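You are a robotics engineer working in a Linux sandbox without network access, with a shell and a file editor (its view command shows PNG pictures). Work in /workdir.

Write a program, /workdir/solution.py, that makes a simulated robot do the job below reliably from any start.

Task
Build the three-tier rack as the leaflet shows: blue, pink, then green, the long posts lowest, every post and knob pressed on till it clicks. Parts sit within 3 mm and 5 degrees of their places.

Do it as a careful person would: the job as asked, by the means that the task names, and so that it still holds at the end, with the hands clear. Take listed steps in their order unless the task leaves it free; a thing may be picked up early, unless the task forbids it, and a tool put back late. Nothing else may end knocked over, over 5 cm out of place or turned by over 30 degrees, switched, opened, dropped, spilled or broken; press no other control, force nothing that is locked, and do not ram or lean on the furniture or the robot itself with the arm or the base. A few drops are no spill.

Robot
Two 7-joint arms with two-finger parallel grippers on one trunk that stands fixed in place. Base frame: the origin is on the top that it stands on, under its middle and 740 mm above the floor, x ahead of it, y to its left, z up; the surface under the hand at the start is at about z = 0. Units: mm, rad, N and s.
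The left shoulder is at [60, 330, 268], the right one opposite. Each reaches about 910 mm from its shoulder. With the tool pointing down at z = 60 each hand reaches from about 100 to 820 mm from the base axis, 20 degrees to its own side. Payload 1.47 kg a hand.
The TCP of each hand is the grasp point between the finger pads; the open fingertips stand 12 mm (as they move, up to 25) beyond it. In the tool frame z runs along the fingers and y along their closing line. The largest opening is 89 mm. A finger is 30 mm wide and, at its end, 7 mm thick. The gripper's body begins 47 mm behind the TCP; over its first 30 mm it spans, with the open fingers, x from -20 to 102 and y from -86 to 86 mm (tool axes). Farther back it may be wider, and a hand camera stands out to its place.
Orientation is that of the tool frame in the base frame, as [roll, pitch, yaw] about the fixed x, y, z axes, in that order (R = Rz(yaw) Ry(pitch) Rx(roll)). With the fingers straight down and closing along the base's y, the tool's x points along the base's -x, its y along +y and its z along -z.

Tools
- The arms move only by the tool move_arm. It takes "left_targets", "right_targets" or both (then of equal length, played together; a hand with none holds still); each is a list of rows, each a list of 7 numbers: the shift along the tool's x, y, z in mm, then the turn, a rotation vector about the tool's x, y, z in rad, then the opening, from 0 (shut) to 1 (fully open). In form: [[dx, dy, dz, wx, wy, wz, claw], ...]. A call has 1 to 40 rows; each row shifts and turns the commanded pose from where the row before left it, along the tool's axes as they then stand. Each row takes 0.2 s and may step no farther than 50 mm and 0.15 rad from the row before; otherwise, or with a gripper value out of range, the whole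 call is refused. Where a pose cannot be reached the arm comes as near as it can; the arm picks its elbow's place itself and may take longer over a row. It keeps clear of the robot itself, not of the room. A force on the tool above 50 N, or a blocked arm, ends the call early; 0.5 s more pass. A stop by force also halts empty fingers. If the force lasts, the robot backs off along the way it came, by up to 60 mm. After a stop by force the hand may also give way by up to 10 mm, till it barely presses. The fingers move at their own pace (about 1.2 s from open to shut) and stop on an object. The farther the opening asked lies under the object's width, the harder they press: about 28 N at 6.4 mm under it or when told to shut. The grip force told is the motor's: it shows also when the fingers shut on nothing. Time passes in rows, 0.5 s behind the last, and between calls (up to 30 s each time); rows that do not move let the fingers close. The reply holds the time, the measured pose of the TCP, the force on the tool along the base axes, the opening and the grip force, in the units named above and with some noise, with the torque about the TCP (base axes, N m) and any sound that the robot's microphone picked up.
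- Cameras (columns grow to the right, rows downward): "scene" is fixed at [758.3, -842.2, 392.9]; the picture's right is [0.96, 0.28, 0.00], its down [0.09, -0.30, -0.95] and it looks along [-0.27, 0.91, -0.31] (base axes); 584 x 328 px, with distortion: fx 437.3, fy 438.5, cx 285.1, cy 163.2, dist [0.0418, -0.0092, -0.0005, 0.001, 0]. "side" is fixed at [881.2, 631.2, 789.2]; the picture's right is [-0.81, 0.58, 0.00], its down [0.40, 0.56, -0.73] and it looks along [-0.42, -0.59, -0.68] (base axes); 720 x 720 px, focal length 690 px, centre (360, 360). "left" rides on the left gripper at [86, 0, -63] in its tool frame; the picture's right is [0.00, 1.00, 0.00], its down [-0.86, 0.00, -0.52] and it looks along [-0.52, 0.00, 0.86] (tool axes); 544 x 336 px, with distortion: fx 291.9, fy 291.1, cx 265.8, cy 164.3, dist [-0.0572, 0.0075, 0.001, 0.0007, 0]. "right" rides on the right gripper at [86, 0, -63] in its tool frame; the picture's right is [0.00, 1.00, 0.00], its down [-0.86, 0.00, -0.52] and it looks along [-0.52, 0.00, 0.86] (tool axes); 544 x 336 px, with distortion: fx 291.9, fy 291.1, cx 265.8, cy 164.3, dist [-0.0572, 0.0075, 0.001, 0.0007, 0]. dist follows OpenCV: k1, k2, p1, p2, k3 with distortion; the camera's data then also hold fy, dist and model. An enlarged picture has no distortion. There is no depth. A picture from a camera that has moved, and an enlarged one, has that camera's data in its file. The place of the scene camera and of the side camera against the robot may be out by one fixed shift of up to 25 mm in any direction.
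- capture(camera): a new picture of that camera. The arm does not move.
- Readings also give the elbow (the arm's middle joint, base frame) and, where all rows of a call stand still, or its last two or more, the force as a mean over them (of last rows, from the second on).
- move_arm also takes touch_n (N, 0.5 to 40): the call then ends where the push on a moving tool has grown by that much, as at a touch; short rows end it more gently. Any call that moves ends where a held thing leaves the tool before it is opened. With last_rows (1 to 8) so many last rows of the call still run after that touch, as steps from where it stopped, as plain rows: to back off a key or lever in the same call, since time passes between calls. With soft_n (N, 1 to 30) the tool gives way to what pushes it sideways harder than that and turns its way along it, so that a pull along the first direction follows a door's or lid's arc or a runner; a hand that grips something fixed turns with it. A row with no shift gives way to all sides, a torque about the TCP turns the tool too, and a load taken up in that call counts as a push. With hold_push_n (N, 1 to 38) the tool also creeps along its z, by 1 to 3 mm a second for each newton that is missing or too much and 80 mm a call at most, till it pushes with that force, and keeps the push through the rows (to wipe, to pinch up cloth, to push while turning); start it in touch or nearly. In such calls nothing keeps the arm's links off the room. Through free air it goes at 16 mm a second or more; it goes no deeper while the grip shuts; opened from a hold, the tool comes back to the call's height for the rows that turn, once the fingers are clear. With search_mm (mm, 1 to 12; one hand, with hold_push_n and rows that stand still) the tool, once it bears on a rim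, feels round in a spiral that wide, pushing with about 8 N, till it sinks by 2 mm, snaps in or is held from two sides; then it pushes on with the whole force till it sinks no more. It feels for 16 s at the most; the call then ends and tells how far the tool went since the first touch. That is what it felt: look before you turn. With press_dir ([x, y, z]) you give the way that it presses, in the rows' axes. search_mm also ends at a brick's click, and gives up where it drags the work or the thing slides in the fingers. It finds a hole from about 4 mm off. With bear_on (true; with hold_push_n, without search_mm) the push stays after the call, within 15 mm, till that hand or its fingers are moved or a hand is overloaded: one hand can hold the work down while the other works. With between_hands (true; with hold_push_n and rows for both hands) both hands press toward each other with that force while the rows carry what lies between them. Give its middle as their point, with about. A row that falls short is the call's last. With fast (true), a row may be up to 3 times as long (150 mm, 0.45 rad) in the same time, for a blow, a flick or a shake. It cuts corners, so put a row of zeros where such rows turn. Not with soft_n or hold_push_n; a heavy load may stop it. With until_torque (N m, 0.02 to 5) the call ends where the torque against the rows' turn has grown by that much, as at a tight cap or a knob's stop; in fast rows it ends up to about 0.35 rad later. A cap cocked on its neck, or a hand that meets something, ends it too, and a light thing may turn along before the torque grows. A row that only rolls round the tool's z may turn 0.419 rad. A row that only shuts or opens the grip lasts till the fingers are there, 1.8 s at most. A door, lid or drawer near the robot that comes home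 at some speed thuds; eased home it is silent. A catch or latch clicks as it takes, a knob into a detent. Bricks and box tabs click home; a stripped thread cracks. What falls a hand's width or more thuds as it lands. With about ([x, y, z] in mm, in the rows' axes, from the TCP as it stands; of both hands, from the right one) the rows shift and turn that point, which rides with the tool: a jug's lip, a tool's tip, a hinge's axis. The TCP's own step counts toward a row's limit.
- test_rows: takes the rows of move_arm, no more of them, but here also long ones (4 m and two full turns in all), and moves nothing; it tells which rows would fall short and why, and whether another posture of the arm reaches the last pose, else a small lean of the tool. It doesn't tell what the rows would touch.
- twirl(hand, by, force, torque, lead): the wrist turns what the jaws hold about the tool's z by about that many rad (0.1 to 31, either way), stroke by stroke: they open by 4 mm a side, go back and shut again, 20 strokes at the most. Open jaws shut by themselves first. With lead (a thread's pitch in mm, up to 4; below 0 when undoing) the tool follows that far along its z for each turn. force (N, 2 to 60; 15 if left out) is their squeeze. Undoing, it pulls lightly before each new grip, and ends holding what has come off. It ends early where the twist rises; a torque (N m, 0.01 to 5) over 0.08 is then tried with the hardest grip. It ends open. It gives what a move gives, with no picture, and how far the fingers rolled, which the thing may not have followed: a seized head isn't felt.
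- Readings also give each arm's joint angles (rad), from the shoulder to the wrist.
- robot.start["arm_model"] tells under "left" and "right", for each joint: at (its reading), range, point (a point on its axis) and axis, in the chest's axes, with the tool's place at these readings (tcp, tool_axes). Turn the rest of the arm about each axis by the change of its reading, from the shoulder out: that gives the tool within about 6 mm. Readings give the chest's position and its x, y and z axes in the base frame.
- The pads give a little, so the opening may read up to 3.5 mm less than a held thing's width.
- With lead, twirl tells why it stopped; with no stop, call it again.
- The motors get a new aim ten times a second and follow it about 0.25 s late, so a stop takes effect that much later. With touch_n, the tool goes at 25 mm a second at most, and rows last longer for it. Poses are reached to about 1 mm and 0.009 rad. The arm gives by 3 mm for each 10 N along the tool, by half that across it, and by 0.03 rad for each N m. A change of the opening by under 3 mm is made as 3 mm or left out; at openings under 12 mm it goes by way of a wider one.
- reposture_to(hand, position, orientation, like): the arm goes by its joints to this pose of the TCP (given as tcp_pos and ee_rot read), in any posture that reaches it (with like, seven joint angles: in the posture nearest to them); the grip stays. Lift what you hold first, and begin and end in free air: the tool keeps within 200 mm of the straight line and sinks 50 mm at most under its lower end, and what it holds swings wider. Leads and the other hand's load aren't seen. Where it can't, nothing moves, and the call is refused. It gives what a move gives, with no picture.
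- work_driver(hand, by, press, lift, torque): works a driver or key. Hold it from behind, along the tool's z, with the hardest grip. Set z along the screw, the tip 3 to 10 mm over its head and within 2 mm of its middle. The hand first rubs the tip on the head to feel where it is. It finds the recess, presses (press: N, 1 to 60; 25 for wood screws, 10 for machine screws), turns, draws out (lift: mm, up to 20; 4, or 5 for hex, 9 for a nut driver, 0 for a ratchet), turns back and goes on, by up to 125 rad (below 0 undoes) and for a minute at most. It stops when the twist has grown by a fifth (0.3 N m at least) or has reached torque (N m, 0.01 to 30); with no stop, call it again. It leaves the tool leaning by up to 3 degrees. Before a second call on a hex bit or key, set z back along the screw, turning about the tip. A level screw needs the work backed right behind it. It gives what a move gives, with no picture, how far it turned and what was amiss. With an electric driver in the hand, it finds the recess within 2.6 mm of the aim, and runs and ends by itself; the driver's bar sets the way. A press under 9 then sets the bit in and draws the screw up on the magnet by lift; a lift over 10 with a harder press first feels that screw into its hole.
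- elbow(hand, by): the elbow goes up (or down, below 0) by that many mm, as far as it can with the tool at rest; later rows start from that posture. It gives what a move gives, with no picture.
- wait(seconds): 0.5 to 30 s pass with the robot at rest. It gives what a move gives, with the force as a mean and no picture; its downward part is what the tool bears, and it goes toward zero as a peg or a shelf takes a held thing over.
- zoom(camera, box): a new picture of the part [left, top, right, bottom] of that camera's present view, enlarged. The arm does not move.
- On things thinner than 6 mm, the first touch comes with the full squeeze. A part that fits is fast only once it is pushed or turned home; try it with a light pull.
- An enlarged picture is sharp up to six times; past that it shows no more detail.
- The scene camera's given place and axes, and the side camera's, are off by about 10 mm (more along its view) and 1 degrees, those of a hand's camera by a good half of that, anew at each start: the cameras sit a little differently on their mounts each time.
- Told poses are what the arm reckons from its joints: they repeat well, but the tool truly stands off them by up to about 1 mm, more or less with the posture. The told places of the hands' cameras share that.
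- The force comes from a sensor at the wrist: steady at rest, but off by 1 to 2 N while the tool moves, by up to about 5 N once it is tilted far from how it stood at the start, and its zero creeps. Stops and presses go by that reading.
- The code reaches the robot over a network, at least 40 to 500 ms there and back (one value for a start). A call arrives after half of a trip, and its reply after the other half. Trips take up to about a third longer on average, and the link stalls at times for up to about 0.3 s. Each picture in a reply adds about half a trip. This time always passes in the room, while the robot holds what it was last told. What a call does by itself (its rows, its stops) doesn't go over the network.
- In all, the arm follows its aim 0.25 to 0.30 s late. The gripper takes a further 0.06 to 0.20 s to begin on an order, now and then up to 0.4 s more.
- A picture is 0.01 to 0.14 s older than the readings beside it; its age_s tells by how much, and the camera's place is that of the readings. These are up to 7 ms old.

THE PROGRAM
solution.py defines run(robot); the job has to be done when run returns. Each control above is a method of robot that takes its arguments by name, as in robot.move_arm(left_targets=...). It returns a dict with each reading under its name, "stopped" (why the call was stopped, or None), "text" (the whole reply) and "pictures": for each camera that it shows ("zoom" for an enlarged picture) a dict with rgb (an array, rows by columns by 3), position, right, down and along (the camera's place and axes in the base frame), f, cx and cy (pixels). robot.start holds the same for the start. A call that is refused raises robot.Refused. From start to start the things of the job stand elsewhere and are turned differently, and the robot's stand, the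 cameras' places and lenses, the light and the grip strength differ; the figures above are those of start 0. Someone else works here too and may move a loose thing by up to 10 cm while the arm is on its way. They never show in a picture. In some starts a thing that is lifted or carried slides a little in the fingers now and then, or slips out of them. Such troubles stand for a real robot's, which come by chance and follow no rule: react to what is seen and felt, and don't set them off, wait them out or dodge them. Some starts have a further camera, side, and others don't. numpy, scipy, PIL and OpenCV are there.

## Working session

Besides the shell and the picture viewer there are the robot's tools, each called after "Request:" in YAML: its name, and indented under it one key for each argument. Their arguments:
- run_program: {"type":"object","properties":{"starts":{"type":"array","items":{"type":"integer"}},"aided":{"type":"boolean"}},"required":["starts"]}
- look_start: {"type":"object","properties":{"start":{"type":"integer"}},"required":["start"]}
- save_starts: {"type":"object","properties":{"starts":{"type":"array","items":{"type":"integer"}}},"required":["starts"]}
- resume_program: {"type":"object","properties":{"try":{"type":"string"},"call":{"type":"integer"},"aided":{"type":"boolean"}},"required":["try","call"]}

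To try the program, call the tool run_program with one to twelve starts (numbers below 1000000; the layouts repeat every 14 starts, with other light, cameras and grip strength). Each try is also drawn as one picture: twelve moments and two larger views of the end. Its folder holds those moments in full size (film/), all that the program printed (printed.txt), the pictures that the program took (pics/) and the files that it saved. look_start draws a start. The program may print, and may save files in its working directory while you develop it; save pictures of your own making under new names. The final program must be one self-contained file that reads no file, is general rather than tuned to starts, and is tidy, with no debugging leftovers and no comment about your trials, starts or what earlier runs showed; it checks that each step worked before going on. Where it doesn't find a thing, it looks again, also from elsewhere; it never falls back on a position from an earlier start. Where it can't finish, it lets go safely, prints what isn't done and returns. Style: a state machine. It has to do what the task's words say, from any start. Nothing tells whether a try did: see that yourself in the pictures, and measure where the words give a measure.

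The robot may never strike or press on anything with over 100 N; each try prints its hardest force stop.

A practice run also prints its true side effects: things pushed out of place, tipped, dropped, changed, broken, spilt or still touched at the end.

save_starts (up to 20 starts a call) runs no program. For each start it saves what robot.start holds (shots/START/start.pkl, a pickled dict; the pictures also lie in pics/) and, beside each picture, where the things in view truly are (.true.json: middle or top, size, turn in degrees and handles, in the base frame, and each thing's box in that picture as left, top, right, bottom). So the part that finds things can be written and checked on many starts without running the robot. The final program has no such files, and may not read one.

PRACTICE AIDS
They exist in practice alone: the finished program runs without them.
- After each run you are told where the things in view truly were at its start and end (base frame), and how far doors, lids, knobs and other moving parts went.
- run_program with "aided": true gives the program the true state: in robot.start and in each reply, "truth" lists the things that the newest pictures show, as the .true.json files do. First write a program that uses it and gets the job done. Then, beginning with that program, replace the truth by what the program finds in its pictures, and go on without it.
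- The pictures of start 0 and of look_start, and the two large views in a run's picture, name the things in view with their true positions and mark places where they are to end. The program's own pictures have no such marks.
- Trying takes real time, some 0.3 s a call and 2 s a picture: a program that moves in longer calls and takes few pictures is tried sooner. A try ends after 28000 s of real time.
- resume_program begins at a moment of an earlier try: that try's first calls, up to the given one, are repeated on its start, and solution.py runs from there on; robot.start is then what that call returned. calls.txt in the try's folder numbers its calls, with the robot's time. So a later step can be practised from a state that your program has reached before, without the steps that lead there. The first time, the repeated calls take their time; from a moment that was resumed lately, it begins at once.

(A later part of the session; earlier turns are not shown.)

```bash
cd /workdir && cat src/6_machine.py | head -520
```

```text
# --------------------------------------------------------------------------- state machine

PATIENCE = 24                 # plans and recoveries in a row that add nothing to the rack


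class State(Enum):
    CALIBRATE = auto()
    SURVEY = auto()
    PLAN = auto()
    PICK = auto()
    SET_ASIDE = auto()
    TURN_OVER = auto()
    HAND_OVER = auto()
    FIT_PART = auto()
    PRESS_HOME = auto()
    FIT_TIER = auto()
    CHECK_TIER = auto()
    INSPECT = auto()
    RECOVER = auto()
    GIVE_UP = auto()
    DONE = auto()


class Builder:
    """Holds what is known of the table. Each state is a method that gives the next state."""

    def __init__(self, robot):
        self.link = Link(robot)
        self.arms = [Arm(self.link, "left"), Arm(self.link, "right")]
        self.base = None              # pose of the blue tier, once the cameras are calibrated
        self.level = 0                # of the topmost tier of the rack
        self.occupied = set()         # corners of that tier that bear a post or knob
        self.fixed = set()            # those of them that are pressed home
        self.board, self.leaflet, self.pegs = None, None, []
        self.loose, self.spots = [], []
        self.unchecked = []           # loose parts that the rack may yet put out of reach
        self.grasp, self.purpose = None, None       # the purpose lists the grasps that serve it
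        self.failed = []              # tool poses at which picking did not work out
        self.rounds, self.last_trouble = 0, "no step has worked out"

    def run(self):
        state, furthest = State.CALIBRATE, (0, 0)
        while state is not State.DONE:
            if (self.level, len(self.fixed)) > furthest:
                furthest, self.rounds = (self.level, len(self.fixed)), 0
            if state in (State.PLAN, State.RECOVER):
                self.rounds += 1
                state = state if self.rounds <= PATIENCE else State.GIVE_UP
            try:
                state = getattr(self, state.name.lower())()
            except Trouble as trouble:
                print(f"{state.name}: {trouble}")
                state, self.last_trouble = State.RECOVER, str(trouble)

    # What is where

    @property
    def rack(self):
        return Body("rack", self.base, rack_shape(self.level, frozenset(self.occupied)))

    @property
    def rack_top(self):
        return Body("rack", self.base, rack_shape(self.level, frozenset(self.occupied), self.level))

    @property
    def fixtures(self):
        return [body for body in (self.board, self.leaflet, *self.pegs) if body]

    def tier_in_place(self, level):
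        return Body.of(TIERS[level], raised(self.base, storey(level)))

    def seat(self, corner):
        return carry(self.base, seat_of(self.level, corner))

    def obstacles(self, *but):
        if self.base is None:
            return self.fixtures
        return [self.rack, *self.fixtures, *(body for body in self.loose if body not in but)]

    def partner(self, arm):
        return self.arms[1 - self.arms.index(arm)]

    def track_rack(self, views, others=(), roam=8.0):
        """Measures where the rack, which stands loose, now is."""
        ranges = {0: (roam, 1), 1: (roam, 1), 5: (roam / 130, 0.012)} if roam else None
        spread = (10, 10, 0.15, 0.001, 0.001, 0.1 if roam else 0.001 * len(views))
        top, support = align(views, self.rack_top, spread, ranges, others)
        if support < 0.45:
            raise Trouble("the rack is not where it was")
        self.stand_rack(top.pose @ pose(storey(self.level) * UP))

    def stand_rack(self, top):
        """Takes the pose of the rack from that of its topmost tier."""
        length = top[:3, 0]
        if self.base is not None and length @ self.base[:3, 0] < 0:
            length = -length
        self.base = pose((*top[:2, 3], BOARD), yaw_of(length) * UP)

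    def bears_part(self, views, corner):
        """Whether a post or knob hides the stud on that corner of the topmost tier."""
        stud = self.seat(corner) + 0.6 * STUD * UP
        others = [Body.of(FITTINGS[self.level], pose(self.seat(other)))
                  for other in range(4) if other != corner]
        votes = [view.is_pale(stud, TIERS[self.level])
                 for view in views if view.sees(stud[None], others)[0]]
        return sum(votes) > 0.7 * len(votes)

    def find_loose_tier(self, views, level, others):
        """Looks for a tier on the board, then on top of the rack, then anywhere else."""
        name = TIERS[level]
        return (find_tier(views, tier_guesses(views, name, BOARD), others)
                or find_tier(views, [self.tier_in_place(level)], others)
                or find_tier(views, askew_guesses(views, name, others), others))

    def take_stock(self, views):
        """Finds the rack and everything that is not yet on it."""
        self.board = self.board or find_board(views)
        self.leaflet = find_leaflet(views) or self.leaflet
        known = [self.leaflet] if self.leaflet else []
        self.loose = [tier for level in range(self.level + 1, 3)
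                      if (tier := self.find_loose_tier(views, level, [*known, self.rack]))]
        top = self.tier_in_place(self.level)
        guesses = [top, *tier_guesses(views, top.name, top.foot[2])]
        top = find_tier(views, guesses, known + self.loose)
        if top is None:
            raise Trouble("the rack is not to be seen")
        self.stand_rack(top.pose)
        self.occupied = {c for c in range(4) if c in self.fixed or self.bears_part(views, c)}
        known.append(self.rack)
        wanted = {name: 4 for name in FITTINGS[self.level:]}
        wanted[FITTINGS[self.level]] -= len(self.occupied)
        parts = find_parts(views, wanted, self.board, [top, *self.loose], known + self.loose)

        def doubt(part):
            failures = sum(norm(tool[:2, 3] - part.middle[:2]) < 40 for tool in self.failed)
            return 0.1 * failures - parts[part]

        for name, count in wanted.items():
            self.loose += sorted((part for part in parts if part.name == name), key=doubt)[:count]
        self.pegs = find_pegs(views, known + self.loose)
        self.spots = bare_spots(views, known + self.loose)
        self.unchecked = [body for body in self.loose if body.name in FITTINGS]

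    def later_merit(self, part):
        """How well a part can be grasped when its turn comes, with the rack built up to there."""
        level = FITTINGS.index(part.name)
        rack = Body("rack", self.base, rack_shape(level, frozenset(range(4))))
        left = [body for body in self.loose
                if body.name in TIERS[level + 1:] + FITTINGS[level:] and body is not part]
        grasp = best_grasp(self.arms, fitting_grasps(part) + turning_grasps(part),
                           [rack, *self.fixtures, *left])
        return grasp.merit if grasp else -np.inf

    # Moving about

    def travel(self, arm, goal, alone=True):
        """Goes to a pose over whatever is in the way. If `alone`, the other arm parks first."""
        other = self.partner(arm)
        if alone:
            self.park(other)
        if arm.is_contorted and norm(goal[:3, 3] - arm.aim[:3, 3]) > 100:
            self.park(arm)
        arm.follow(route(arm, goal, [*self.obstacles(), other.gripper]))

    def park(self, arm):
        if not arm.is_home:
            arm.follow(route(arm, arm.home, [*self.obstacles(), self.partner(arm).gripper]))
        if arm.is_contorted:
            arm.reposture()

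    def look_around(self, table=True):
        """Each hand's pictures of the table and of the rack, from other places in each round."""
        views = {arm: [] for arm in self.arms}
        dx, dy = 25 * np.sin(2.4 * self.rounds), 35 * np.sin(1.3 * self.rounds)
        for arm in self.arms:
            self.park(arm)
        for arm in self.arms:
            arm.claw, goals = 1.0, []
            if table:
                goals += [arm.viewpoint((445 + dx, arm.sign * (y + dy), BOARD), 0, slant, 410)
                          for y, slant in zip(range(450, 0, -100), (0.2, 0.54, 0.2, 0.54, 0.12))]
            if self.base is not None:
                middle = self.tier_in_place(self.level).middle
                goals += [arm.viewpoint(middle + (x, 0, 0), arm.sign * (yaw + dy / 200), slant, 300)
                          for x, yaw, slant in ((0, 0.5, 0.4), (-60, 1.6, 0.54))]
            for goal in goals:
                self.travel(arm, arm.unfolded(goal))
                views[arm].append(arm.look())
            self.park(arm)
        return views

    def look_on(self, watcher, alone):
        """Takes a hand to where its camera sees the tops of all posts from the side."""
        middle = self.tier_in_place(self.level + 1).middle
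        watcher.claw = 1.0
        outlook = watcher.viewpoint(middle, watcher.sign * np.pi / 2, 0.78, 380)
        self.travel(watcher, watcher.unfolded(outlook), alone)

    def put_down(self, arm, tool):
        self.travel(arm, raised(tool, 25))
        arm.feel(raised(tool, -2), 3.0, 3.0)
        arm.release(min(arm.width + 10, WIDEST))
        arm.go(raised(tool, 45), 15.0)

    def set_down(self, arm, attitude):
        """Puts the part on a bare spot, if possible on one where it is easily grasped later."""
        balls, rack = balls_of(self.obstacles()), self.rack.balls
        spots = sorted((spot for spot in self.spots if gap(np.r_[spot, 0][None], rack) > 75),
                       key=lambda spot: norm(spot - arm.aim[:3, 3]))
        for least, spot, turn in product((10, -np.inf), spots, (0, 0.8, -0.8, 1.6, -1.6)):
            tool = landing_pose(arm, spot, pose(turn=turn * UP) @ attitude)
            part = settled(arm.load.at(tool @ arm.load.pose), BOARD)
            if (arm.reaches(tool) and clearance(tool, arm.girth + 11, balls, arm.load) > 12
                    and self.later_merit(part) >= least):
                self.put_down(arm, tool)
                self.loose.append(part)
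                return
        raise Trouble(f"there is no bare spot for the {arm.load.name}")

    def free_hands(self):
        """Puts down whatever is held and takes both hands away."""
        for arm in self.arms:
            arm.rest()
            arm.load = arm.load if arm.holds else None
        for arm in sorted(self.arms, key=lambda arm: arm.load is not None):
            if arm.load:
                arm.go(raised(arm.aim, 20), 10.0)
                if arm.load.name in TIERS:
                    self.put_down(arm, self.grasp.tool)
                else:
                    self.set_down(arm, self.grasp.tool if arm is self.grasp.arm else arm.home)
            elif norm(arm.aim - arm.home) > 5:
                if arm.claw == 0 and arm.width > 1.2:
                    arm.grip(min(arm.width + 8, WIDEST))
                arm.play(arm.line(arm.aim, arm.unfolded(arm.aim @ pose(-40 * UP)), 15.0))
                arm.rest()
            try:
                self.park(arm)
            except Trouble:
                arm.play(arm.line(arm.aim, raised(arm.aim, max(0, 330 - arm.aim[2, 3]))), touch_n=8)
                arm.reposture()

    # States

    def calibrate(self):
        """Each hand looks at the blue tier from several sides, to learn its camera's error."""
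        views = self.look_around()
        everything = sum(views.values(), [])
        self.leaflet = find_leaflet(everything)
        blue = find_tier(everything, tier_guesses(everything, "blue", BOARD), self.fixtures, 1)
        if blue is None:
            raise Trouble("the blue tier is not to be seen")
        blue = blue.at(pose((*blue.foot[:2], BOARD), turn_of(blue.pose) * UP))
        found = {}
        for arm in self.arms:
            close = []
            for yaw, slant in ((-0.2, 0.05), (-1.7, 0.54), (-0.7, 0.75), (0.3, 0.54), (1.4, 0.54)):
                goal = arm.viewpoint(blue.middle, yaw * arm.sign, slant, 215 + 50 * slant)
                self.travel(arm, arm.unfolded(goal))
                close.append(arm.look())
            self.park(arm)
            error, found[arm], support = calibrate(close + nearest(views[arm], blue, 3), blue)
            if support < 0.6:
                raise Trouble(f"the {arm.side} camera's views of the blue tier do not agree")
            arm.camera_error = error
        foot = np.r_[np.mean([tier.foot[:2] for tier in found.values()], axis=0), BOARD]
        if any(norm(foot - tier.foot) > 5 for tier in found.values()):
            raise Trouble("the two cameras do not agree")
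        for arm, tier in found.items():
            arm.bias = foot - tier.foot
            arm.aim = arm.home = pose(arm.bias) @ arm.aim
            self.stand_rack(pose(arm.bias) @ tier.pose)
            for view in views[arm]:
                view.correct(arm.camera_error, arm.bias)
        self.take_stock(everything)
        return State.PLAN

    def survey(self):
        self.take_stock(sum(self.look_around().values(), []))
        return State.PLAN

    def plan(self):
        """Chooses the next step of the leaflet, and what has to be moved to make it possible."""
        if self.occupied - self.fixed:
            return State.PRESS_HOME
        if len(self.fixed) == 4 and self.level == 2:
            return State.INSPECT
        name = FITTINGS[self.level] if len(self.fixed) < 4 else TIERS[self.level + 1]
        due = [body for body in self.loose if body.name == name]
        if not due:
            raise Trouble(f"no {name} is to be seen")
        if name in TIERS and norm(due[0].foot - self.tier_in_place(self.level + 1).foot) < 5:
            return State.CHECK_TIER
        self.unchecked = [part for part in self.unchecked
                          if part in self.loose and self.later_merit(part) < 0]
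        neighbours = [body for body in self.loose if gap(body.balls, balls_of(due)) < 30]
        for bodies, self.purpose in ((self.unchecked, moving_grasps), (due, fitting_grasps),
                                     (due, turning_grasps), (neighbours, moving_grasps)):
            grasps = [best_grasp(self.arms, self.purpose(body), self.obstacles(body), self.failed)
                      for body in bodies]
            if any(grasps):
                self.grasp = max(filter(None, grasps), key=lambda grasp: grasp.merit)
                return State.PICK
        raise Trouble(f"no {name} is within reach")

    def examine(self, grasp):
        """Looks at a loose thing once more from just above the grasp."""
        arm, body, others = grasp.arm, grasp.body, self.obstacles(grasp.body)
        if body.name in TIERS:
            arm.claw = 1.0
            self.travel(arm, arm.unfolded(grasp.above(2 * HOVER)))
            body, support = align([arm.look()], body, (10, 10, 0.5, 0.005, 0.005, 0.1),
                                  {0: (6, 1), 1: (6, 1), 5: (0.04, 0.02)}, others)
        else:
            arm.claw = max(grasp.opening, 34) / WIDEST
            self.travel(arm, arm.unfolded(grasp.above(HOVER)))
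            body, support = fit_part([arm.look(body.middle, 1.3)], body, others, 7)
        if support < 0.55:
            raise Trouble(f"the {body.name} is not where it was")
        self.loose[self.loose.index(grasp.body)] = body
        return body

    def pick(self):
        """Grasps the chosen thing and lifts it."""
        grasp, arm = self.grasp, self.grasp.arm
        failed, self.failed = self.failed, [*self.failed, grasp.tool]
        for _ in range(3):
            body, planned = self.examine(grasp), grasp.tool
            grasp = best_grasp([arm], self.purpose(body), self.obstacles(body), failed, planned)
            if grasp is None:
                return State.PLAN
            if norm(turn_of(inv(planned) @ grasp.tool)) < 0.3:
                break
        self.grasp, arm.claw = grasp, grasp.opening / WIDEST
        self.travel(arm, grasp.above(LIFT))
        if arm.feel(grasp.tool) > 4:
            raise Trouble(f"the fingers met something on the way down to the {body.name}")
        arm.take(body, grasp.tool, grasp.girth)
        self.loose.remove(body)
        arm.go(grasp.above(LIFT), 15.0)
        self.failed = failed
        if self.purpose is not fitting_grasps:
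            return State.SET_ASIDE if self.purpose is moving_grasps else State.TURN_OVER
        if body.name in TIERS:
            return State.FIT_TIER
        return State.FIT_PART if is_upright(body) else State.HAND_OVER

    def set_aside(self):
        self.set_down(self.grasp.arm, self.grasp.tool)
        return State.PLAN

    def turn_over(self):
        """Tips a toppled knob back onto its foot."""
        self.set_down(self.grasp.arm, pinch((0, 0, 0), yaw_of(self.grasp.tool[:3, 0]), -0.5))
        return State.PLAN

    def hand_over(self):
        """The other hand takes a post that was lying by its top end."""
        giver = self.grasp.arm
        taker = self.partner(giver)
        self.travel(giver, meeting_pose(giver, taker, self.rack, self.obstacles()))
        taker.claw = 40 / WIDEST
        self.travel(taker, taking_pose(giver.carried) @ pose(-HOVER * UP), alone=False)
        part = see_part(giver, [taker.look(giver.carried.middle, 1.5)], afar=True)
        goal = taking_pose(part)
        taker.go(goal @ pose(-LIFT * UP))
        if taker.feel(goal) > 4:
            taker.go(goal @ pose(-HOVER * UP))
            raise Trouble("the hands met on passing the post")
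        taker.take(part, goal, 2 * RADIUS)
        giver.release(36)
        giver.go(giver.aim @ pose(-70 * UP), 20.0)
        self.park(giver)
        return State.FIT_PART

    def aim_part(self, arm, corner):
        """Brings the part over a stud and measures both; gives the part's pose when it is home."""
        balls = balls_of(self.obstacles())

        def home(yaw):
            return upright_pose(arm, self.seat(corner), yaw)

        def suits(yaw):
            tool = home(yaw) @ inv(arm.load.pose)
            return arm.reaches(raised(tool, 40)) and clearance(tool, 32, balls) > ENOUGH

        for _ in range(4):
            yaw = next(filter(suits, working_yaw(arm) * np.array([1, -1, 0.5, 1.5, 0, 2])), 0.0)
            self.travel(arm, raised(home(yaw), STUD + 24) @ inv(arm.load.pose))
            views = [arm.look()]
            part = see_part(arm, views)
            self.track_rack(views, [part])
            miss = norm(part.foot - self.seat(corner) - (STUD + 24) * UP)
            if miss < 6 and part.axis[2] > 0.99:
                break
            arm.load = part.at(inv(arm.tool) @ part.pose)
        views.append(arm.look(self.seat(corner) + 22 * UP, 2.8))
        part, _ = align(views, part, play_in_hand(part), pivot=arm.pads)
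        self.track_rack(views[1:], [part], roam=0)
        arm.load = part.at(inv(views[1].tool) @ part.pose)
        return home(yaw)

    def fit_part(self):
        """Sets a post or knob on a free stud and presses it on until it clicks."""
        arm = next(arm for arm in self.arms if arm.load)
        name, clicks = arm.load.name, self.link.clicks
        corner = max(set(range(4)) - self.occupied, key=lambda c: self.seat(c) @ (-1, arm.sign, 0))
        for search in (False, False, True, True):
            place = self.aim_part(arm, corner)
            tare = arm.force
            height = arm.lower_onto(place, search)
            if height < 5:
                arm.press(32, tare, clicks)
            if self.link.clicks > clicks or (height < 3.5 and not search):
                break
            if height >= 5:
                arm.correct_depth(STUD - height)
            arm.go(raised(arm.aim, 20), 10.0)
        else:
            raise Trouble(f"the {name} does not go onto its stud")
        arm.release(34)
        self.occupied.add(corner)
        if self.link.clicks > clicks:
            self.fixed.add(corner)
        arm.go(raised(arm.aim, HOVER), 20.0)
        if corner not in self.fixed and not self.bears_part([arm.look()], corner):
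            raise Trouble(f"the {name} does not stand on its stud")
        return State.PLAN

    def tamp(self, point, limit):
        """Presses on the rack with shut fingers; gives how far above the point they end."""
        arm = self.arms[int(point[1] < 0)]
        tool = pinch(point, working_yaw(arm), girth=0)
        arm.claw = 0.0
        self.travel(arm, raised(tool, 25))
        tare, clicks = arm.force, self.link.clicks
        if 0 < arm.feel(raised(tool, -6), 3.0, 3.5) < 14:
            arm.press(limit, tare, clicks)
        height = arm.tool[2, 3] - tool[2, 3]
        arm.go(raised(tool, 40), 15.0)
        return height

    def press_home(self):
        """Presses from above on a part that stands on its stud but has not been heard to click.
        One that only perches on the stud is picked up anew."""
        corner = min(self.occupied - self.fixed)
        name, clicks = FITTINGS[self.level], self.link.clicks
        height = self.tamp(self.seat(corner) + full_length(name) * UP, 36)
        if self.link.clicks > clicks or abs(height) < 3:
            self.fixed.add(corner)
        elif height > 0:
            self.occupied.remove(corner)
            self.loose.append(Body.of(name, pose(self.seat(corner) + height * UP)))
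        else:
            raise Trouble(f"there is no {name} on its stud")
        return State.PLAN

    def watch_corners(self, watcher, height):
        return [watcher.look(carry(self.base, (x, y, height)), 4.0) for x, y in CORNERS]

    def fit_tier(self):
        """Sets a tier on the four posts while the other hand's camera measures them and it."""
        arm = self.grasp.arm
        watcher, name, height = self.partner(arm), arm.load.name, storey(self.level + 1)
        self.look_on(watcher, alone=False)
        self.track_rack([watcher.look(carry(self.base, height * UP), 1.5)])
        self.track_rack(self.watch_corners(watcher, height - 15), roam=0)
        place = max((raised(self.base, height) @ pose(turn=turn * UP) for turn in (0, np.pi)),
                    key=lambda place: arm.sign * (place @ inv(arm.load.pose))[1, 0])
        for search in (False, False, True):
            self.travel(arm, raised(place, STUD + 25) @ inv(arm.load.pose), alone=False)
            see_tier(arm, [watcher.look(arm.carried.middle, 1.8)], coarse=True)
            arm.creep(place, (STUD + 13,))
            see_tier(arm, self.watch_corners(watcher, height + 40), coarse=False)
            tare = arm.force
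            if arm.lower_onto(place, search) < 5:
                break
            arm.go(raised(arm.aim, 20), 10.0)
        else:
            raise Trouble(f"the {name} tier does not go onto the posts")
        arm.press(6, tare, self.link.clicks)
        arm.release(20)
        self.loose.append(Body.of(name, place))
        arm.go(raised(arm.aim, HOVER), 20.0)
        return State.CHECK_TIER

    def check_tier(self):
        """Looks whether the next tier sits on the posts, and presses down corners that are high."""
        watcher, due = self.partner(self.grasp.arm), self.tier_in_place(self.level + 1)
        self.look_on(watcher, alone=True)
        tier, support = align([watcher.look(due.middle, 1.8)], due, (5, 5, 5, 0.1, 0.1, 0.1),
                              {0: (8, 1), 1: (8, 1), 2: (6, 2), 5: (0.08, 0.016)})
        if support < 0.5:
            raise Trouble(f"the {due.name} tier does not sit on the posts")
        studs = [(x, y, BOSS + STUD) for x, y in CORNERS]
        for seen, point in zip(carry(tier.pose, studs), carry(due.pose, studs)):
            if seen[2] > point[2] + 2 and self.tamp(point, 15) > 3:
                raise Trouble(f"the {due.name} tier does not go down on the posts")
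        self.loose = [body for body in self.loose if body.name != due.name]
        self.level, self.occupied, self.fixed = self.level + 1, set(), set()
        self.stand_rack(tier.pose)
        return State.PLAN

    def inspect(self):
        """With the hands clear, looks whether the whole rack stands with all four knobs on it."""
        views = sum(self.look_around(table=False).values(), [])
        self.track_rack(views)
        self.fixed = {corner for corner in self.fixed if self.bears_part(views, corner)}
        if len(self.fixed) < 4:
            raise Trouble("a knob is missing from the rack")
        print("The rack is built.")
        return State.DONE

    def recover(self):
        self.free_hands()
        return State.CALIBRATE if self.base is None else State.SURVEY

    def give_up(self):
        try:
```

```bash
cd /workdir && tail -n 14 src/6_machine.py; cat src/4_arms.py
```

```text
    def give_up(self):
        try:
            self.free_hands()
        except Trouble as trouble:
            print(f"The hands could not be cleared: {trouble}")
        steps = [f"{4 - len(self.fixed)} x {FITTINGS[self.level]}"] * (len(self.fixed) < 4)
        for level in range(self.level + 1, 3):
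            steps += [f"{TIERS[level]} tier", f"4 x {FITTINGS[level]}"]
        print(f"Stopped: {self.last_trouble}. Not done: {', '.join(steps) or 'the last check'}.")
        return State.DONE


def run(robot):
    Builder(robot).run()

# ------------------------------------------------------------------------------------ arms

WIDEST = 89.0                 # opening of the gripper
CAMERA_SLANT = 0.544          # between the camera's and the tool's axis
UPPER_ARM, FOREARM, WRIST_OFFSET, HAND = 298.0, 351.0, 76.0, 247.0
ELBOW_ROOM = 105.0            # how far an elbow may swing behind its shoulder
TWIST_LIMIT = 2.6             # of the last joint, from the middle of its range
POSTURE = [0.1, -0.2, -0.4, 2.0, -0.1, 1.4, -0.3]       # elbow up, no joint near its limit


class Trouble(Exception):
    """A step did not work out."""


def hanging(point, yaw, tilt=(0, 0, 0)):
    """The tool pointing down, its camera toward the yaw, then tilted."""
    return pose(point, tilt) @ pose(turn=yaw * UP) @ pose(turn=(np.pi, 0, 0))


def yaw_and_tilt(tool):
    tilt = swing(-UP, tool[:3, 2])
    return yaw_of(carry(pose(turn=-tilt), tool[:3, 0])), tilt


class Link:
    """The robot, its latest readings and the number of clicks that it has heard."""

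    def __init__(self, robot):
        self.robot, self.reading, self.clicks = robot, robot.start, 0

    def act(self, control, **arguments):
        try:
            reply = getattr(self.robot, control)(**arguments)
        except self.robot.Refused as refusal:
            raise Trouble(f"{control} was refused: {refusal}") from refusal
        if "left_tcp_pos" in reply:
            self.reading = reply
        self.clicks += any(sound in str(reply.get("heard")) for sound in ("snap", "click"))
        return reply


class Arm:
    """One arm with its gripper and its camera. `aim` follows the commanded pose; `load` is the
    thing in the fingers, with its pose in the tool's frame, and `girth` its width there."""

    def __init__(self, link, side):
        self.link, self.side = link, side
        self.sign = 1 if side == "left" else -1
        start = link.robot.start
        self.shoulder = np.add(start["arm_model"][side]["point"][0], start["chest position"])
        self.camera_error, self.bias = np.zeros(6), np.zeros(3)
        self.aim, self.claw, self.load, self.girth = self.tool, 1.0, None, 0.0
        self.lens = link.act("capture", camera=side)["pictures"][side]
        self.mounts = [inv(self.tool) @ camera_pose(self.lens)]
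        self.home = hanging((470, 470 * self.sign, 320), 0)

    def read(self, name):
        return np.array(self.link.reading[f"{self.side}_{name}"], float)

    @property
    def tool(self):
        turn = Rotation.from_euler("xyz", self.read("ee_rot")).as_rotvec()
        return pose(self.read("tcp_pos") + self.bias, turn)

    @property
    def force(self):
        return self.read("wrist_force")

    @property
    def width(self):
        return float(self.read("grip_width"))

    @property
    def mount(self):
        """The camera's told pose in the tool's frame."""
        mean = np.mean(self.mounts, axis=0)
        return pose(mean[:3, 3], turn_of(mean))

    @property
    def gripper(self):
        return Body("gripper", self.tool, gripper_shape(round(self.width)))

    @property
    def pads(self):
        """The pose in the middle of the pads, about which a load can swing."""
        return self.tool @ pose(15 * UP)

    @property
    def carried(self):
        return self.load.at(self.tool @ self.load.pose)

    @property
    def holds(self):
        return max(1.2, self.girth - 5) < self.width < self.girth + 4

    @property
    def is_home(self):
        return np.allclose(self.aim, self.home)

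    @property
    def is_contorted(self):
        """Whether the shoulder has wandered off the posture; at home there is less leeway."""
        joints = self.read("joint angles")
        return joints[0] > 1.9 or abs(joints[2] - POSTURE[2]) > (0.25 if self.is_home else 1.1)

    def bearing(self, tool):
        return yaw_of(tool[:3, 3] - self.shoulder)

    def twist(self, tool):
        """About how far the last joint stands from the middle of its range at this pose."""
        return wrap(yaw_and_tilt(tool)[0] - self.bearing(tool))

    def limbs(self, tool):
        """The arm's stretch (up to 1), how far its elbow is behind the shoulder, and how straight
        its wrist is (up to 1), at this pose with the elbow up."""
        axis = tool[:3, 2]
        wrist = tool[:3, 3] - HAND * axis - self.shoulder
        outward = wrist - axis * (wrist @ axis)
        wrist -= WRIST_OFFSET * outward / norm(outward)
        span = norm(wrist)
        bend = (UPPER_ARM ** 2 + span ** 2 - FOREARM ** 2) / (2 * UPPER_ARM * span)
        rise = np.arcsin(wrist[2] / span) + np.arccos(np.clip(bend, -1, 1))
        elbow = UPPER_ARM * (np.cos(rise) * heading(yaw_of(wrist)) + np.sin(rise) * UP)
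        return (span / (UPPER_ARM + FOREARM), -UPPER_ARM * np.cos(rise),
                (wrist - elbow) @ axis / FOREARM)

    def has_room(self, tool):
        stretch, behind, straight = self.limbs(tool)
        return 0.215 < stretch < 0.97 and behind < ELBOW_ROOM and straight < 0.83

    def reaches(self, tool):
        return abs(self.twist(tool)) < TWIST_LIMIT and self.has_room(tool)

    def unfolded(self, tool):
        """The pose, moved away from the shoulder if the elbow needs that."""
        step = pose(3 * heading(self.bearing(tool)))
        for _ in range(50):
            stretch, behind, _ = self.limbs(tool)
            if stretch > 0.215 and behind < ELBOW_ROOM:
                break
            tool = step @ tool
        return tool

    def line(self, start, end, stride=40.0):
        """Poses along a straight way that begins and ends gently and never winds the wrist up."""
        ends = np.array([np.r_[tool[:3, 3], self.bearing(tool) + self.twist(tool),
                               yaw_and_tilt(tool)[1]] for tool in (start, end)])
        joint = self.sign * self.read("joint angles")[6]
        for row, tool in zip(ends, (start, end)):
            if norm(turn_of(inv(tool) @ self.aim)) < 0.01:
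                row[3] += 2 * np.pi * round((joint - self.twist(tool)) / (2 * np.pi))
        way = ends[1] - ends[0]
        count = int(np.ceil(max(norm(way[:3]) / stride, np.hypot(way[3], norm(way[4:])) / 0.115)))
        pace = np.r_[0.5, np.ones(count - 1), 0.5] if count > 1 else np.ones(count)
        return [hanging(p[:3], p[3], p[4:])
                for p in ends[0] + np.outer(pace.cumsum() / max(count, 1), way)]

    def rows(self, poses):
        """The rows that lead through the poses; a step that is too long for one row is split."""
        rows = []
        for start, end in zip([self.aim] + poses, poses):
            step = inv(start) @ end
            shift, turn = step[:3, 3], turn_of(step)
            count = int(max(norm(shift) / 49, norm(turn) / 0.145)) + 1
            rows += [np.r_[carry(pose(turn=-turn * k / count), shift / count), turn / count,
                           self.claw].tolist() for k in range(count)]
        return rows

    def play(self, poses, **options):
        """Moves through the poses; tells whether something stopped the arm on the way."""
        rows, stopped = self.rows(poses), None
        while rows and not stopped:
            targets, rows = {f"{self.side}_targets": rows[:40]}, rows[40:]
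            reply = self.link.act("move_arm", **targets, **options)
            stopped = reply["stopped"] or next((k for k in reply if "out of reach" in k), None)
            self.aim = self.tool if stopped else poses[-1]
            if self.load and not self.holds:
                name, self.load = self.load.name, None
                raise Trouble(f"the {name} slipped out of the {self.side} hand")
        return stopped

    def move(self, poses):
        if stopped := self.play(poses):
            raise Trouble(f"the {self.side} arm was stopped: {stopped}")

    def follow(self, poses):
        """Moves through free air and makes sure that the tool has arrived."""
        goal = poses[-1]
        for _ in range(3):
            self.move(poses + [goal])
            miss = inv(self.tool) @ goal
            if norm(miss[:3, 3]) < 3 and norm(turn_of(miss)) < 0.035:
                return
            self.rest()
            if norm(miss[:3, 3]) > 12:
                break
            poses = self.line(self.aim, goal)
        raise Trouble(f"the {self.side} arm does not get to its goal")

    def reposture(self):
        """Goes home by the joints, into the posture that leaves them the most play."""
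        told = pose(-self.bias) @ self.home
        self.link.act("reposture_to", hand=self.side, position=told[:3, 3].tolist(), like=POSTURE,
                      orientation=Rotation.from_matrix(told[:3, :3]).as_euler("xyz").tolist())
        self.rest()
        self.go(self.home)

    def go(self, goal, stride=40.0):
        self.follow(self.line(self.aim, goal, stride) or [goal])

    def feel(self, goal, stride=5.0, force=5.0):
        """Moves slowly and without turning until a touch; gives the distance that is left."""
        way = goal[:3, 3] - self.aim[:3, 3]
        way /= norm(way)
        if not self.play(self.line(self.aim, goal, stride), touch_n=force):
            return 0.0
        left = (goal[:3, 3] - self.tool[:3, 3]) @ way
        self.aim = pose(-left * way) @ goal
        return left

    def rest(self):
        """Lets the arm settle in free air, where it stands at its commanded pose."""
        self.link.act("wait", seconds=0.5)
        self.aim = self.tool

    def grip(self, opening):
        self.claw = opening / WIDEST
        self.play([self.aim])

    def take(self, body, planned, girth):
        """Shuts the fingers, which centre the body between them, at about the planned pose."""
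        self.grip(0)
        self.girth = girth
        if not self.holds:
            raise Trouble(f"the {self.side} hand did not get hold of the {body.name}")
        miss = inv(self.tool) @ planned
        miss = pose(miss[:3, 3] * (1, 0, 1), turn_of(miss) * (0, 1, 0))
        self.load = body.at(miss @ inv(planned) @ body.pose)

    def release(self, opening):
        self.load = None
        self.grip(opening)

    def creep(self, place, heights):
        """Lowers the load through these heights above a pose, taking up the joints' play."""
        shift, spin = np.zeros(3), 0.0
        for height in heights:
            goal = pose(shift) @ raised(place, height) @ pose(turn=spin * UP) @ inv(self.load.pose)
            self.move(self.line(self.aim, goal, 10.0) + [goal])
            shift += 0.7 * (place[:3, 3] - self.carried.foot) * (1, 1, 0)
            spin += 0.7 * turn_of(inv(self.carried.pose) @ place)[2] * (self.load.name in TIERS)

    def lower_onto(self, place, search):
        """Lowers the load onto its studs; gives how far above its place it came to rest."""
        self.creep(place, (STUD + 11, STUD + 7, STUD + 4, STUD + 2))
        self.feel(raised(self.aim, -STUD - 7), 2.0, 3.5)
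        if search and self.carried.foot[2] - place[2, 3] > 5:
            self.play([self.aim] * 3, hold_push_n=10, search_mm=4,
                      press_dir=(-self.aim[2, :3]).tolist())
            self.aim = self.tool
        return self.carried.foot[2] - place[2, 3]

    def correct_depth(self, rise):
        """Takes the load to be that much higher than it seemed, on the same line of sight."""
        ray = self.carried.foot - (self.tool @ self.mount)[:3, 3]
        self.load = self.load.at(inv(self.tool) @ pose(ray * rise / ray[2]) @ self.carried.pose)

    def press(self, limit, tare, clicks):
        """Pushes straight down, step by step, until a further click or the force limit. The arm
        bends outward as it pushes, so each step also leans against that."""
        start, anchor = self.aim, self.tool[:3, 3]
        bearing = self.bearing(start)
        lean = np.array([-0.4 * np.cos(bearing), -0.4 * np.sin(bearing), -1])
        for _ in range(10):
            push = self.force - tare
            if self.link.clicks > clicks or push[2] > limit or anchor[2] - self.tool[2, 3] > 9:
                break
            drift = (self.tool[:3, 3] - anchor - 0.5 * push).clip(-2, 2) * (1, 1, 0)
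            if self.play([pose(3.5 * lean - 0.7 * drift) @ self.aim] * 2):
                return
        eased = raised(start, self.tool[2, 3] - anchor[2] - 1.5)
        self.play(self.line(self.aim, eased, 8.0) + [eased])

    def viewpoint(self, point, yaw, slant, distance):
        """The tool's pose from which the camera looks at a point, slanted off the vertical."""
        tool = hanging(point, yaw) @ pose(turn=(0, CAMERA_SLANT - slant, 0))
        return tool @ pose(-carry(self.mount, distance * UP))

    def look(self, point=None, times=1.0):
        """A picture of the whole view, or an enlarged one around a point."""
        size = np.array(np.shape(self.lens["rgb"])[1::-1])
        middle, half = size / 2, size / 2 / times
        if point is not None:
            error = pose(self.camera_error[:3], self.camera_error[3:])
            local = carry(inv(self.tool @ self.mount @ error), point)
            middle = self.lens["f"] * local[:2] / local[2] + (self.lens["cx"], self.lens["cy"])
        middle = np.clip(middle, half, size - half)
        box = np.rint(np.r_[middle - half, middle + half]).astype(int).tolist()
        picture = self.link.act("zoom", camera=self.side, box=box)["pictures"]["zoom"]
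        self.mounts.append(inv(self.tool) @ pose(self.bias) @ camera_pose(picture))
        return View(picture, self.mount, self.width).correct(self.camera_error, self.bias)


def play_in_hand(part, afar=False):
    """How far a view may shift and turn a part between the pads. The hand's own camera tells
    little about how deep a knob sits."""
    depth = 0.3 if part.name == "knob" else 2.0
    return [3, 3, 6, 0.01, 0.1, 0.01] if afar else [3, 1, depth, 0.01, depth / 20, 0.01]


def see_part(arm, views, afar=False):
    """Measures how a post or knob sits in the hand, from that hand's camera or from afar. It is
    taken to have slid or swung only where that fits the views clearly better."""
    def fit(ranges, spread):
        return align(views, arm.carried, spread, ranges, [arm.gripper] * afar, arm.pads)

    play = play_in_hand(arm.load, afar)
    part, support = fit({0: (3, 1), 1: (play[1], 1), 2: (play[1], 1)}, play)
    slides = [{0: (9, 1)}, {2: (10, 1)}, {4: (0.3, 0.02)}]
    if afar:
        slides = [{0: (12, 1), 1: (3, 1), 2: (12, 1), 4: (0.5, 0.05)}] * (support < 0.8)
    slid, slid_support = best_fit(fit(ranges, [ranges.get(i, [play[i]])[0] for i in range(6)])
                                  for ranges in slides)
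    if slid_support > support + (0.3 if part.name == "knob" else 0.1):
        part, support = slid, slid_support
    if support < (0.5 if afar else 0.35):
        raise Trouble(f"the {part.name} is not to be seen in the {arm.side} hand")
    flipped = resting(part.name, body_middle(part), -part.axis)
    if afar and align(views, flipped, play, None, [arm.gripper], arm.pads)[1] > support + 0.03:
        raise Trouble(f"the {part.name} is held by its wrong end")
    return part


def see_tier(arm, views, coarse):
    """Measures how a tier hangs in the hand."""
    spread = (8, 3, 8, 0.05, 0.15, 0.03)
    searches = [{0: (4, 1), 1: (4, 1), 2: (4, 1), 3: (0.04, 0.02)},
                {0: (15, 1.5), 1: (1.5, 1.5), 2: (9, 1.5), 3: (0.09, 0.03), 4: (0.3, 0.02)}]
    for ranges in searches if coarse else [None]:
        tier, support = align(views, arm.carried, spread, ranges, [arm.gripper], arm.pads)
        if support > 0.55:
            arm.load = tier.at(inv(arm.tool) @ tier.pose)
            return
    raise Trouble(f"the {tier.name} tier is not to be seen in the {arm.side} hand")
```

```bash
cd /workdir && cat src/5_planning.py
```

```text
# -------------------------------------------------------------------------------- planning

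PAD = 16.0                    # half the width of a finger pad
GRIP_DEPTH = 22.0             # how much of an upright post's body the pads cover
LIFT = 36.0                   # height above a grasp from which the hand feels its way
HOVER = 55.0                  # height above a grasp from which the hand looks once more
ENOUGH, PLENTY = 5.0, 18.0    # clearances
PITCHES = (0, 0.18, -0.18, 0.35, -0.35, 0.52, -0.52, 0.7, 0.85, 1.0)    # camera raised above 0


def clearance(tool, opening, balls, load=None):
    """The room that the hand and its load have. The fingers need a third as much as the rest."""
    balls = balls[norm(balls[:, :3] - carry(tool, -90 * UP), axis=1) < 300]
    centres = carry(inv(tool), balls[:, :3])
    boxes = gripper_shape(round(opening)).solids + CAMERA_BOXES
    room = [box.distance(centres, balls[:, 3]) * (3 if box.high[2] > 0 else 1) for box in boxes]
    if load:
        room.append(load.shape.bounds.distance(carry(inv(load.pose), centres), balls[:, 3]))
    return min(room)


@dataclass
class Grasp:
    """A way to hold a body: the tool's pose, the body's width there, and how far to open first."""
    body: Body
    tool: np.ndarray
    girth: float
    merit: float
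    arm: Arm = None
    opening: float = WIDEST

    def above(self, height):
        """A pose on the way in and out. A leaning hand comes aslant to a thing that lies."""
        aside = min(height, LIFT) * self.tool[:3, 2] * (-1, -1, 0) * (not stands(self.body))
        return pose(aside) @ raised(self.tool, height)


def pinch(tips, yaw, pitch=0.0, girth=2 * RADIUS):
    """The tool's pose with the middle between its fingertips at a point."""
    return hanging(tips, yaw) @ pose(turn=(0, pitch, 0)) @ pose(-fingertip(girth) * UP)


def tier_grasps(tier):
    """A tier is taken by one of its walls, best in the middle of a long one."""
    spots = [(-abs(x) / 5, (x, y, 6), 0) for x in (0, -20, 20, -45, 45) for y in (HALF_Y, -HALF_Y)]
    spots += [(-12, (x, 0, 6), np.pi / 2) for x in (HALF_X, -HALF_X)]
    return [Grasp(tier, tier.pose @ pinch(tips, yaw + flip), FLOOR, merit)
            for (merit, tips, yaw), flip in product(spots, (0, np.pi))]


def side_grasps(part, places, pitches):
    """Grasps across a part: at the top of one that stands, at the given places along one that
    lies. The pads have to cover enough of its axis."""
    length = LENGTH[part.name]
    core = carry(part.pose, np.outer(np.arange(1, length - 1), UP))
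    for pitch in pitches:
        dip = 2.5 + PAD * np.sin(abs(pitch))
        if stands(part):
            tips = body_middle(part) + (max(length - GRIP_DEPTH, dip, 5) - length / 2) * UP
            spots = [(0, tips + 10 * (pitch > 0.55) * heading(yaw), yaw)
                     for yaw in np.arange(24) * np.pi / 12]
        else:
            low = raised(part.pose, dip - RADIUS)
            spots = [(abs(along - places[0]) / 8, carry(low, along * UP), yaw_of(side * part.axis))
                     for along in places for side in (1, -1)]
        for cost, tips, yaw in spots:
            tool = pinch(tips, yaw, pitch)
            x, _, z = carry(inv(tool), core).T
            if np.sum((abs(x) < PAD - 1) & (z < fingertip(2 * RADIUS) - 2)) >= 8:
                yield Grasp(part, tool, 2 * RADIUS, -cost - 25 * abs(pitch - pitches[0]))


def end_grasps(part):
    """Grasps from end to end of a part that lies. A knob is stubby enough to be taken askew."""
    girth = full_length(part.name)
    middle = carry(part.pose, girth / 2 * UP)
    skews = np.arange(16) * np.pi / 8 if part.name == "knob" else (np.pi / 2, -np.pi / 2)
    for skew, pitch, shift in product(skews, PITCHES, (0, 9, -9)):
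        yaw, dip = yaw_of(part.axis) + skew, 2.5 + PAD * np.sin(abs(pitch))
        tool = pinch(middle + (dip - RADIUS) * UP + shift * heading(yaw), yaw, pitch, girth)
        if abs(part.axis[2]) < 0.1 and carry(inv(tool), middle)[2] < fingertip(girth) - 2:
            cost = abs(shift) / 5 + 25 * abs(pitch) + 6 * abs(np.sin(2 * skew))
            yield Grasp(part, tool, girth, -14 - cost)


def fitting_grasps(body):
    """Grasps from which a body can go onto the rack. A post that lies is taken by its socket end,
    which leaves the other end free for the other hand."""
    if body.name in TIERS:
        return tier_grasps(body)
    if is_upright(body):
        return list(side_grasps(body, (), PITCHES[:5]))
    if stands(body) or body.name == "knob":
        return []
    return [grasp for grasp in side_grasps(body, (0, 5, -5), PITCHES[:5])
            if grasp.tool[:3, 2] @ body.axis > -0.05]


def turning_grasps(part):
    """Grasps that point toward a toppled knob's foot, so that the hand can turn it upright."""
    if part.name != "knob" or is_upright(part):
        return []
    return [grasp for grasp in side_grasps(part, (3, 1, 5, -1), (0.8, 0.7, 0.6))
            if grasp.tool[:3, 0] @ part.axis < 0]


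def moving_grasps(part):
    """Any grasp by which a part can be lifted."""
    if part.name in TIERS:
        return []
    middle = LENGTH[part.name] / 2
    return [*side_grasps(part, np.r_[middle, -5:2 * middle + 6:5], PITCHES), *end_grasps(part)]


def working_yaw(arm):
    """The yaw at which the camera looks along the board, so that white parts stand out."""
    return -1.3 * arm.sign


def is_alike(tool, other):
    miss = inv(tool) @ other
    return norm(miss[:3, 3]) < 20 and norm(turn_of(miss)) < 0.8


def best_grasp(arms, grasps, obstacles, failed=(), near=None):
    """The roomiest and most natural grasp, or None. It keeps away from tool poses that have
    failed, and close to the tool pose `near`."""
    balls = balls_of(obstacles)
    options = []
    for arm, grasp in product(arms, grasps):
        tool = grasp.tool
        liked = working_yaw(arm) if near is None else yaw_and_tilt(near)[0]
        turn = abs(wrap(yaw_and_tilt(tool)[0] - liked)) * (1 if near is None else 10)
        across = max(0, -arm.sign * tool[1, 3]) / 10
        doubt = 6 * sum(is_alike(tool, other) for other in failed)
        options.append(replace(grasp, arm=arm, merit=grasp.merit - turn - across - doubt))
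    best = None
    for grasp in sorted(options, key=lambda grasp: -grasp.merit):
        for spare, cost in ((15, 0), (9, 2), (5, 6)):
            beaten = best and best.merit >= grasp.merit + PLENTY - cost
            if beaten or not grasp.arm.reaches(grasp.tool):
                break
            opening, room = min(grasp.girth + spare, WIDEST), PLENTY
            for height in (0, 12, LIFT, 70, 110, 170):
                if room >= ENOUGH:
                    room = min(room, clearance(grasp.above(height), opening, balls))
            if room >= ENOUGH and (best is None or grasp.merit + room - cost > best.merit):
                best = replace(grasp, opening=opening, merit=grasp.merit + room - cost)
    return best


def route(arm, goal, obstacles):
    """The lowest way to the goal that keeps the hand and its load clear of everything."""
    balls = balls_of(obstacles)
    opening = max(arm.width, arm.claw * WIDEST)

    def room(tool):
        return clearance(tool, opening, balls, arm.load)

    def way(height, stride):
        lifted = [raised(tool, max(0, height - tool[2, 3])) for tool in (arm.aim, goal)]
        legs = zip([arm.aim, *lifted], [*lifted, goal])
        return [arm.unfolded(tool) for start, end in legs for tool in arm.line(start, end, stride)]

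    def spare(tool):
        return room(tool) - min(30, *(need + norm(tool[:2, 3] - xy) / 3 for xy, need in ends))

    ends = [(tool[:2, 3], min(room(tool), PLENTY) - 4) for tool in (arm.aim, goal)]
    best, best_spare = None, -PLENTY
    for height in np.arange(min(arm.aim[2, 3], goal[2, 3], 420), 440, 20):
        least = min(map(spare, way(height, 20)), default=0)
        if least > best_spare:
            best, best_spare = height, least
        if least >= 0:
            break
    if best is None:
        raise Trouble(f"the {arm.side} arm has no clear way")
    return way(best, 40) + [goal]


def upright_pose(arm, foot, yaw):
    """Where the load is when it stands upright on a point and the hand is turned to that yaw."""
    load = hanging(foot, yaw) @ arm.load.pose
    return pose(foot, swing(load[:3, 2], UP)) @ pose(turn=turn_of(load))


def landing_pose(arm, spot, attitude):
    """The tool's pose, turned like `attitude`, with its part over a spot and touching the floor."""
    tool = pose(spot - body_middle(arm.load.at(attitude @ arm.load.pose))) @ attitude
    part = arm.load.at(tool @ arm.load.pose)
    rise = abs(part.axis[2])
    drop = LENGTH[part.name] / 2 * rise + RADIUS * np.sqrt(max(0, 1 - rise ** 2))
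    tips = carry(tool, [(x, 0, fingertip(arm.girth)) for x in (PAD, -PAD)])
    return raised(tool, max(drop, spot[2] + 1 - tips[:, 2].min()))


def taking_pose(part):
    """The pose in which a hand takes a part over by its top end, its camera to the front."""
    forward = np.array([1.0, 0, 0]) - part.axis * part.axis[0]
    tips = carry(part.pose, (LENGTH[part.name] - GRIP_DEPTH) * UP)
    return frame(forward / norm(forward), -part.axis, tips + fingertip(2 * RADIUS) * part.axis)


def meeting_pose(giver, taker, rack, obstacles):
    """Where the giver holds its part out, top end up and toward the taker."""
    balls = balls_of(obstacles)
    axis, approach = np.sqrt(0.5) * np.array([[0, -giver.sign, 1], [0, -giver.sign, -1]])
    across = UP - giver.load.axis * giver.load.axis[2]
    in_hand = frame(across / norm(across), giver.load.axis, body_middle(giver.load))
    for z, y, x in product((140, 190, 240, 290), (250, 290, 200), (450, 500, 410)):
        tool = frame(approach, axis, (x, rack.foot[1] + giver.sign * y, z)) @ inv(in_hand)
        taking = taking_pose(giver.load.at(tool @ giver.load.pose))
        hands = ((giver, tool), (taker, taking), (taker, taking @ pose(-HOVER * UP)))
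        if all(arm.has_room(hand) and clearance(hand, 40, balls) > 30 for arm, hand in hands):
            return tool
    raise Trouble("there is no room to pass the part from hand to hand")
```

```bash
cd /workdir && cat lg.py; ls runs | tail -30; python3 story.py 020 123 | head -40
```

```text
"""lg.py run k before [after] [q] : context of the k-th trouble (k int) or of time (t123) or pattern"""
import sys,re,glob
run=sorted(glob.glob(f'runs/*start{sys.argv[1]}' if '_' not in sys.argv[1] else 'runs/'+sys.argv[1].replace('_','_start')))[-1]
L=open(run+'/log.txt').read().split('\n'); k=sys.argv[2]; b=int(sys.argv[3]); a=int(sys.argv[4]) if len(sys.argv)>4 else 0
L=[l for l in L if not l.startswith((' view','== LOWER','== PLAN','== TAKE'))]
if k.isdigit(): i=[i for i,l in enumerate(L) if l.startswith('!!')][int(k)]
elif k[0]=='t' and k[1].isdigit(): i=next(i for i,l in enumerate(L) if l.startswith(' t') and l[2].isdigit() and float(l.split()[0][1:])>=float(k[1:]))
else: i=next(i for i,l in enumerate(L) if k in l)
print('---',run)
for l in L[max(0,i-b):i+a+1]:
    if 'q' not in sys.argv[5:]: l=re.sub(r' q \[.*?\] e [0-9.]*','',l)
    l=re.sub(r"\{'stopped': .stopped in row (\d+) \(\w+ hand\): (.{0,48}).*",r'STOP\1 \2',l).replace('the force on the tool changed by as much as was ','touch')
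    l=re.sub(r"\{'(seconds|touch_n)': [0-9.]+\}",'',l); l=re.sub(r'(-?\d+\.\d\d)\d',r'\1',l)
    l=re.sub(r' +',' ',l.replace(',','').replace('follow<','').replace('<g ',' ').replace('array','')).replace('[ ','[').replace(' ]',']')
    print(l[:700 if l.startswith('stock') else 230])
014_start87
014_start89
014_start90
014_start91
015_start100
015_start102
015_start108
015_start92
015_start93
015_start95
016_start110
016_start111
016_start112
016_start113
016_start114
016_start115
017_start111
018_start114
019_start116
019_start117
019_start118
019_start119
019_start120
019_start121
020_start122
020_start123
020_start124
020_start125
020_start126
020_start127
## 020_start122

## 020_start123

## 020_start124

## 020_start125

## 020_start126

## 020_start127
```

```bash
cd /workdir && grep -n '^!!' runs/020_start123/log.txt | cut -c1-200; python3 lg.py 020_123 "arm was stopped" 14 6
```

```text
97:!! TROUBLE the short post slipped out (let go for practice)
194:!! TROUBLE the long post slipped out (let go for practice)
292:!! TROUBLE the long post slipped out (let go for practice)
386:!! TROUBLE the right arm was stopped: stopped in row 4 (right hand): the force on the tool passed its limit at 50 N (the readings are from after the stop); the commanded pose is now the measured o
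633:!! TROUBLE the short post slipped out (let go for practice)
692:!! TROUBLE the short post slipped out (let go for practice)
--- runs/020_start123
 t556.7 r press 2 [352.9 36.0 113.9] [3.14 -0.02 1.3] F [-0.6 -1.2 11.3] w 18.8 28.0 
 t558.1 r press 2 [352.7 35.8 113.7] [3.14 -0.03 1.3] F [-0.8 -1.3 15.3] w 18.8 28.3 
 t559.6 r press 2 [353.0 36.2 113.1] [3.14 -0.03 1.3] F [-1.0 1.2 19.8] w 18.8 27.5 {'heard': 'snap'}
 t561.5 r press 4 [353.3 36.5 113.1] [3.14 -0.02 1.30] F [-2.4 -0.8 4.1] w 18.8 27.7 
 t563.5 r grip 1 [353.2 36.5 113.1] [3.14 -0.02 1.30] F [-0.5 -0.2 0.5] w 33.6 0.0 
 t565.5 r move 5 [353.1 35.3 166.3] [-3.13 -0.02 1.3] F [-0.5 -0.3 0.5] w 33.6 0.1 
SNAP 271 plan
== PICK ('right' 'long post' ([531.08 -386.08 12.]) 'merit 18.0' 34.0 'fitting_grasps' 'pitch 0.00')
 t569.5 r move 15 [530.9 -384.8 139.4] [-3.14 0.0 1.31] F [0.1 -0.1 0.4] w 33.6 0.1 
 fit54 fit_part<examine long post [76] s 0.97 foot [531.08 -385.35 12.68] d [-0. 0.73 0.68] turn [-0.29 -0.03 -0.03] axis [-0.06 0.5 100.]
 t572.0 r move 3 [530.4 -384.2 121.0] [-3.14 0.0 1.31] F [-0.5 -0.1 0.2] w 33.6 0.1 
 t574.8 r feel 9 [531.0 -384.1 84.8] [-3.14 0.0 1.31] F [0.0 -0.1 0.3] w 33.6 0.2 
 t576.6 r grip 1 [531.1 -384.1 85.1] [3.14 0.0 1.31] F [0.2 -0.5 0.3] w 18.8 28.1 
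 t578.4 r move 5 [531.3 -384.0 106.6] [3.14 -0.00 1.31] F [-0.2 0.3 0.1] w 18.8 0.1 STOP4 the force on the tool passed its limit at 50 N (
!! TROUBLE the right arm was stopped: stopped in row 4 (right hand): the force on the tool passed its limit at 50 N (the readings are from after the stop); the commanded pose is now the measured one
SNAP 277 recover
== RECOVER 
 t579.9 r rest<free_hands<recover 0 [531.0 -383.9 105.7] [-3.14 0.0 1.31] F [-0.2 -0.1 0.3] w 18.8 27.9 {'stops so far': '1 the hardest at 50 N'}
 t581.4 r rest<free_hands<recover 0 [531.0 -383.9 105.7] [-3.14 0.0 1.31] F [-0.1 -0.2 0.6] w 18.8 27.1 {'stops so far': '1 the hardest at 50 N'}
 t583.1 l move 3 [469.4 470.1 319.6] [3.14 0.00 0.0] F [0.0 0.1 -0.7] w 88.8 0.1 {'stops so far': '1 the hardest at 50 N'}
 t584.9 r move 4 [531.2 -384.0 125.5] [3.14 0.0 1.31] F [-0.7 0.2 0.2] w 18.8 27.8 {'stops so far': '1 the hardest at 50 N'}
```

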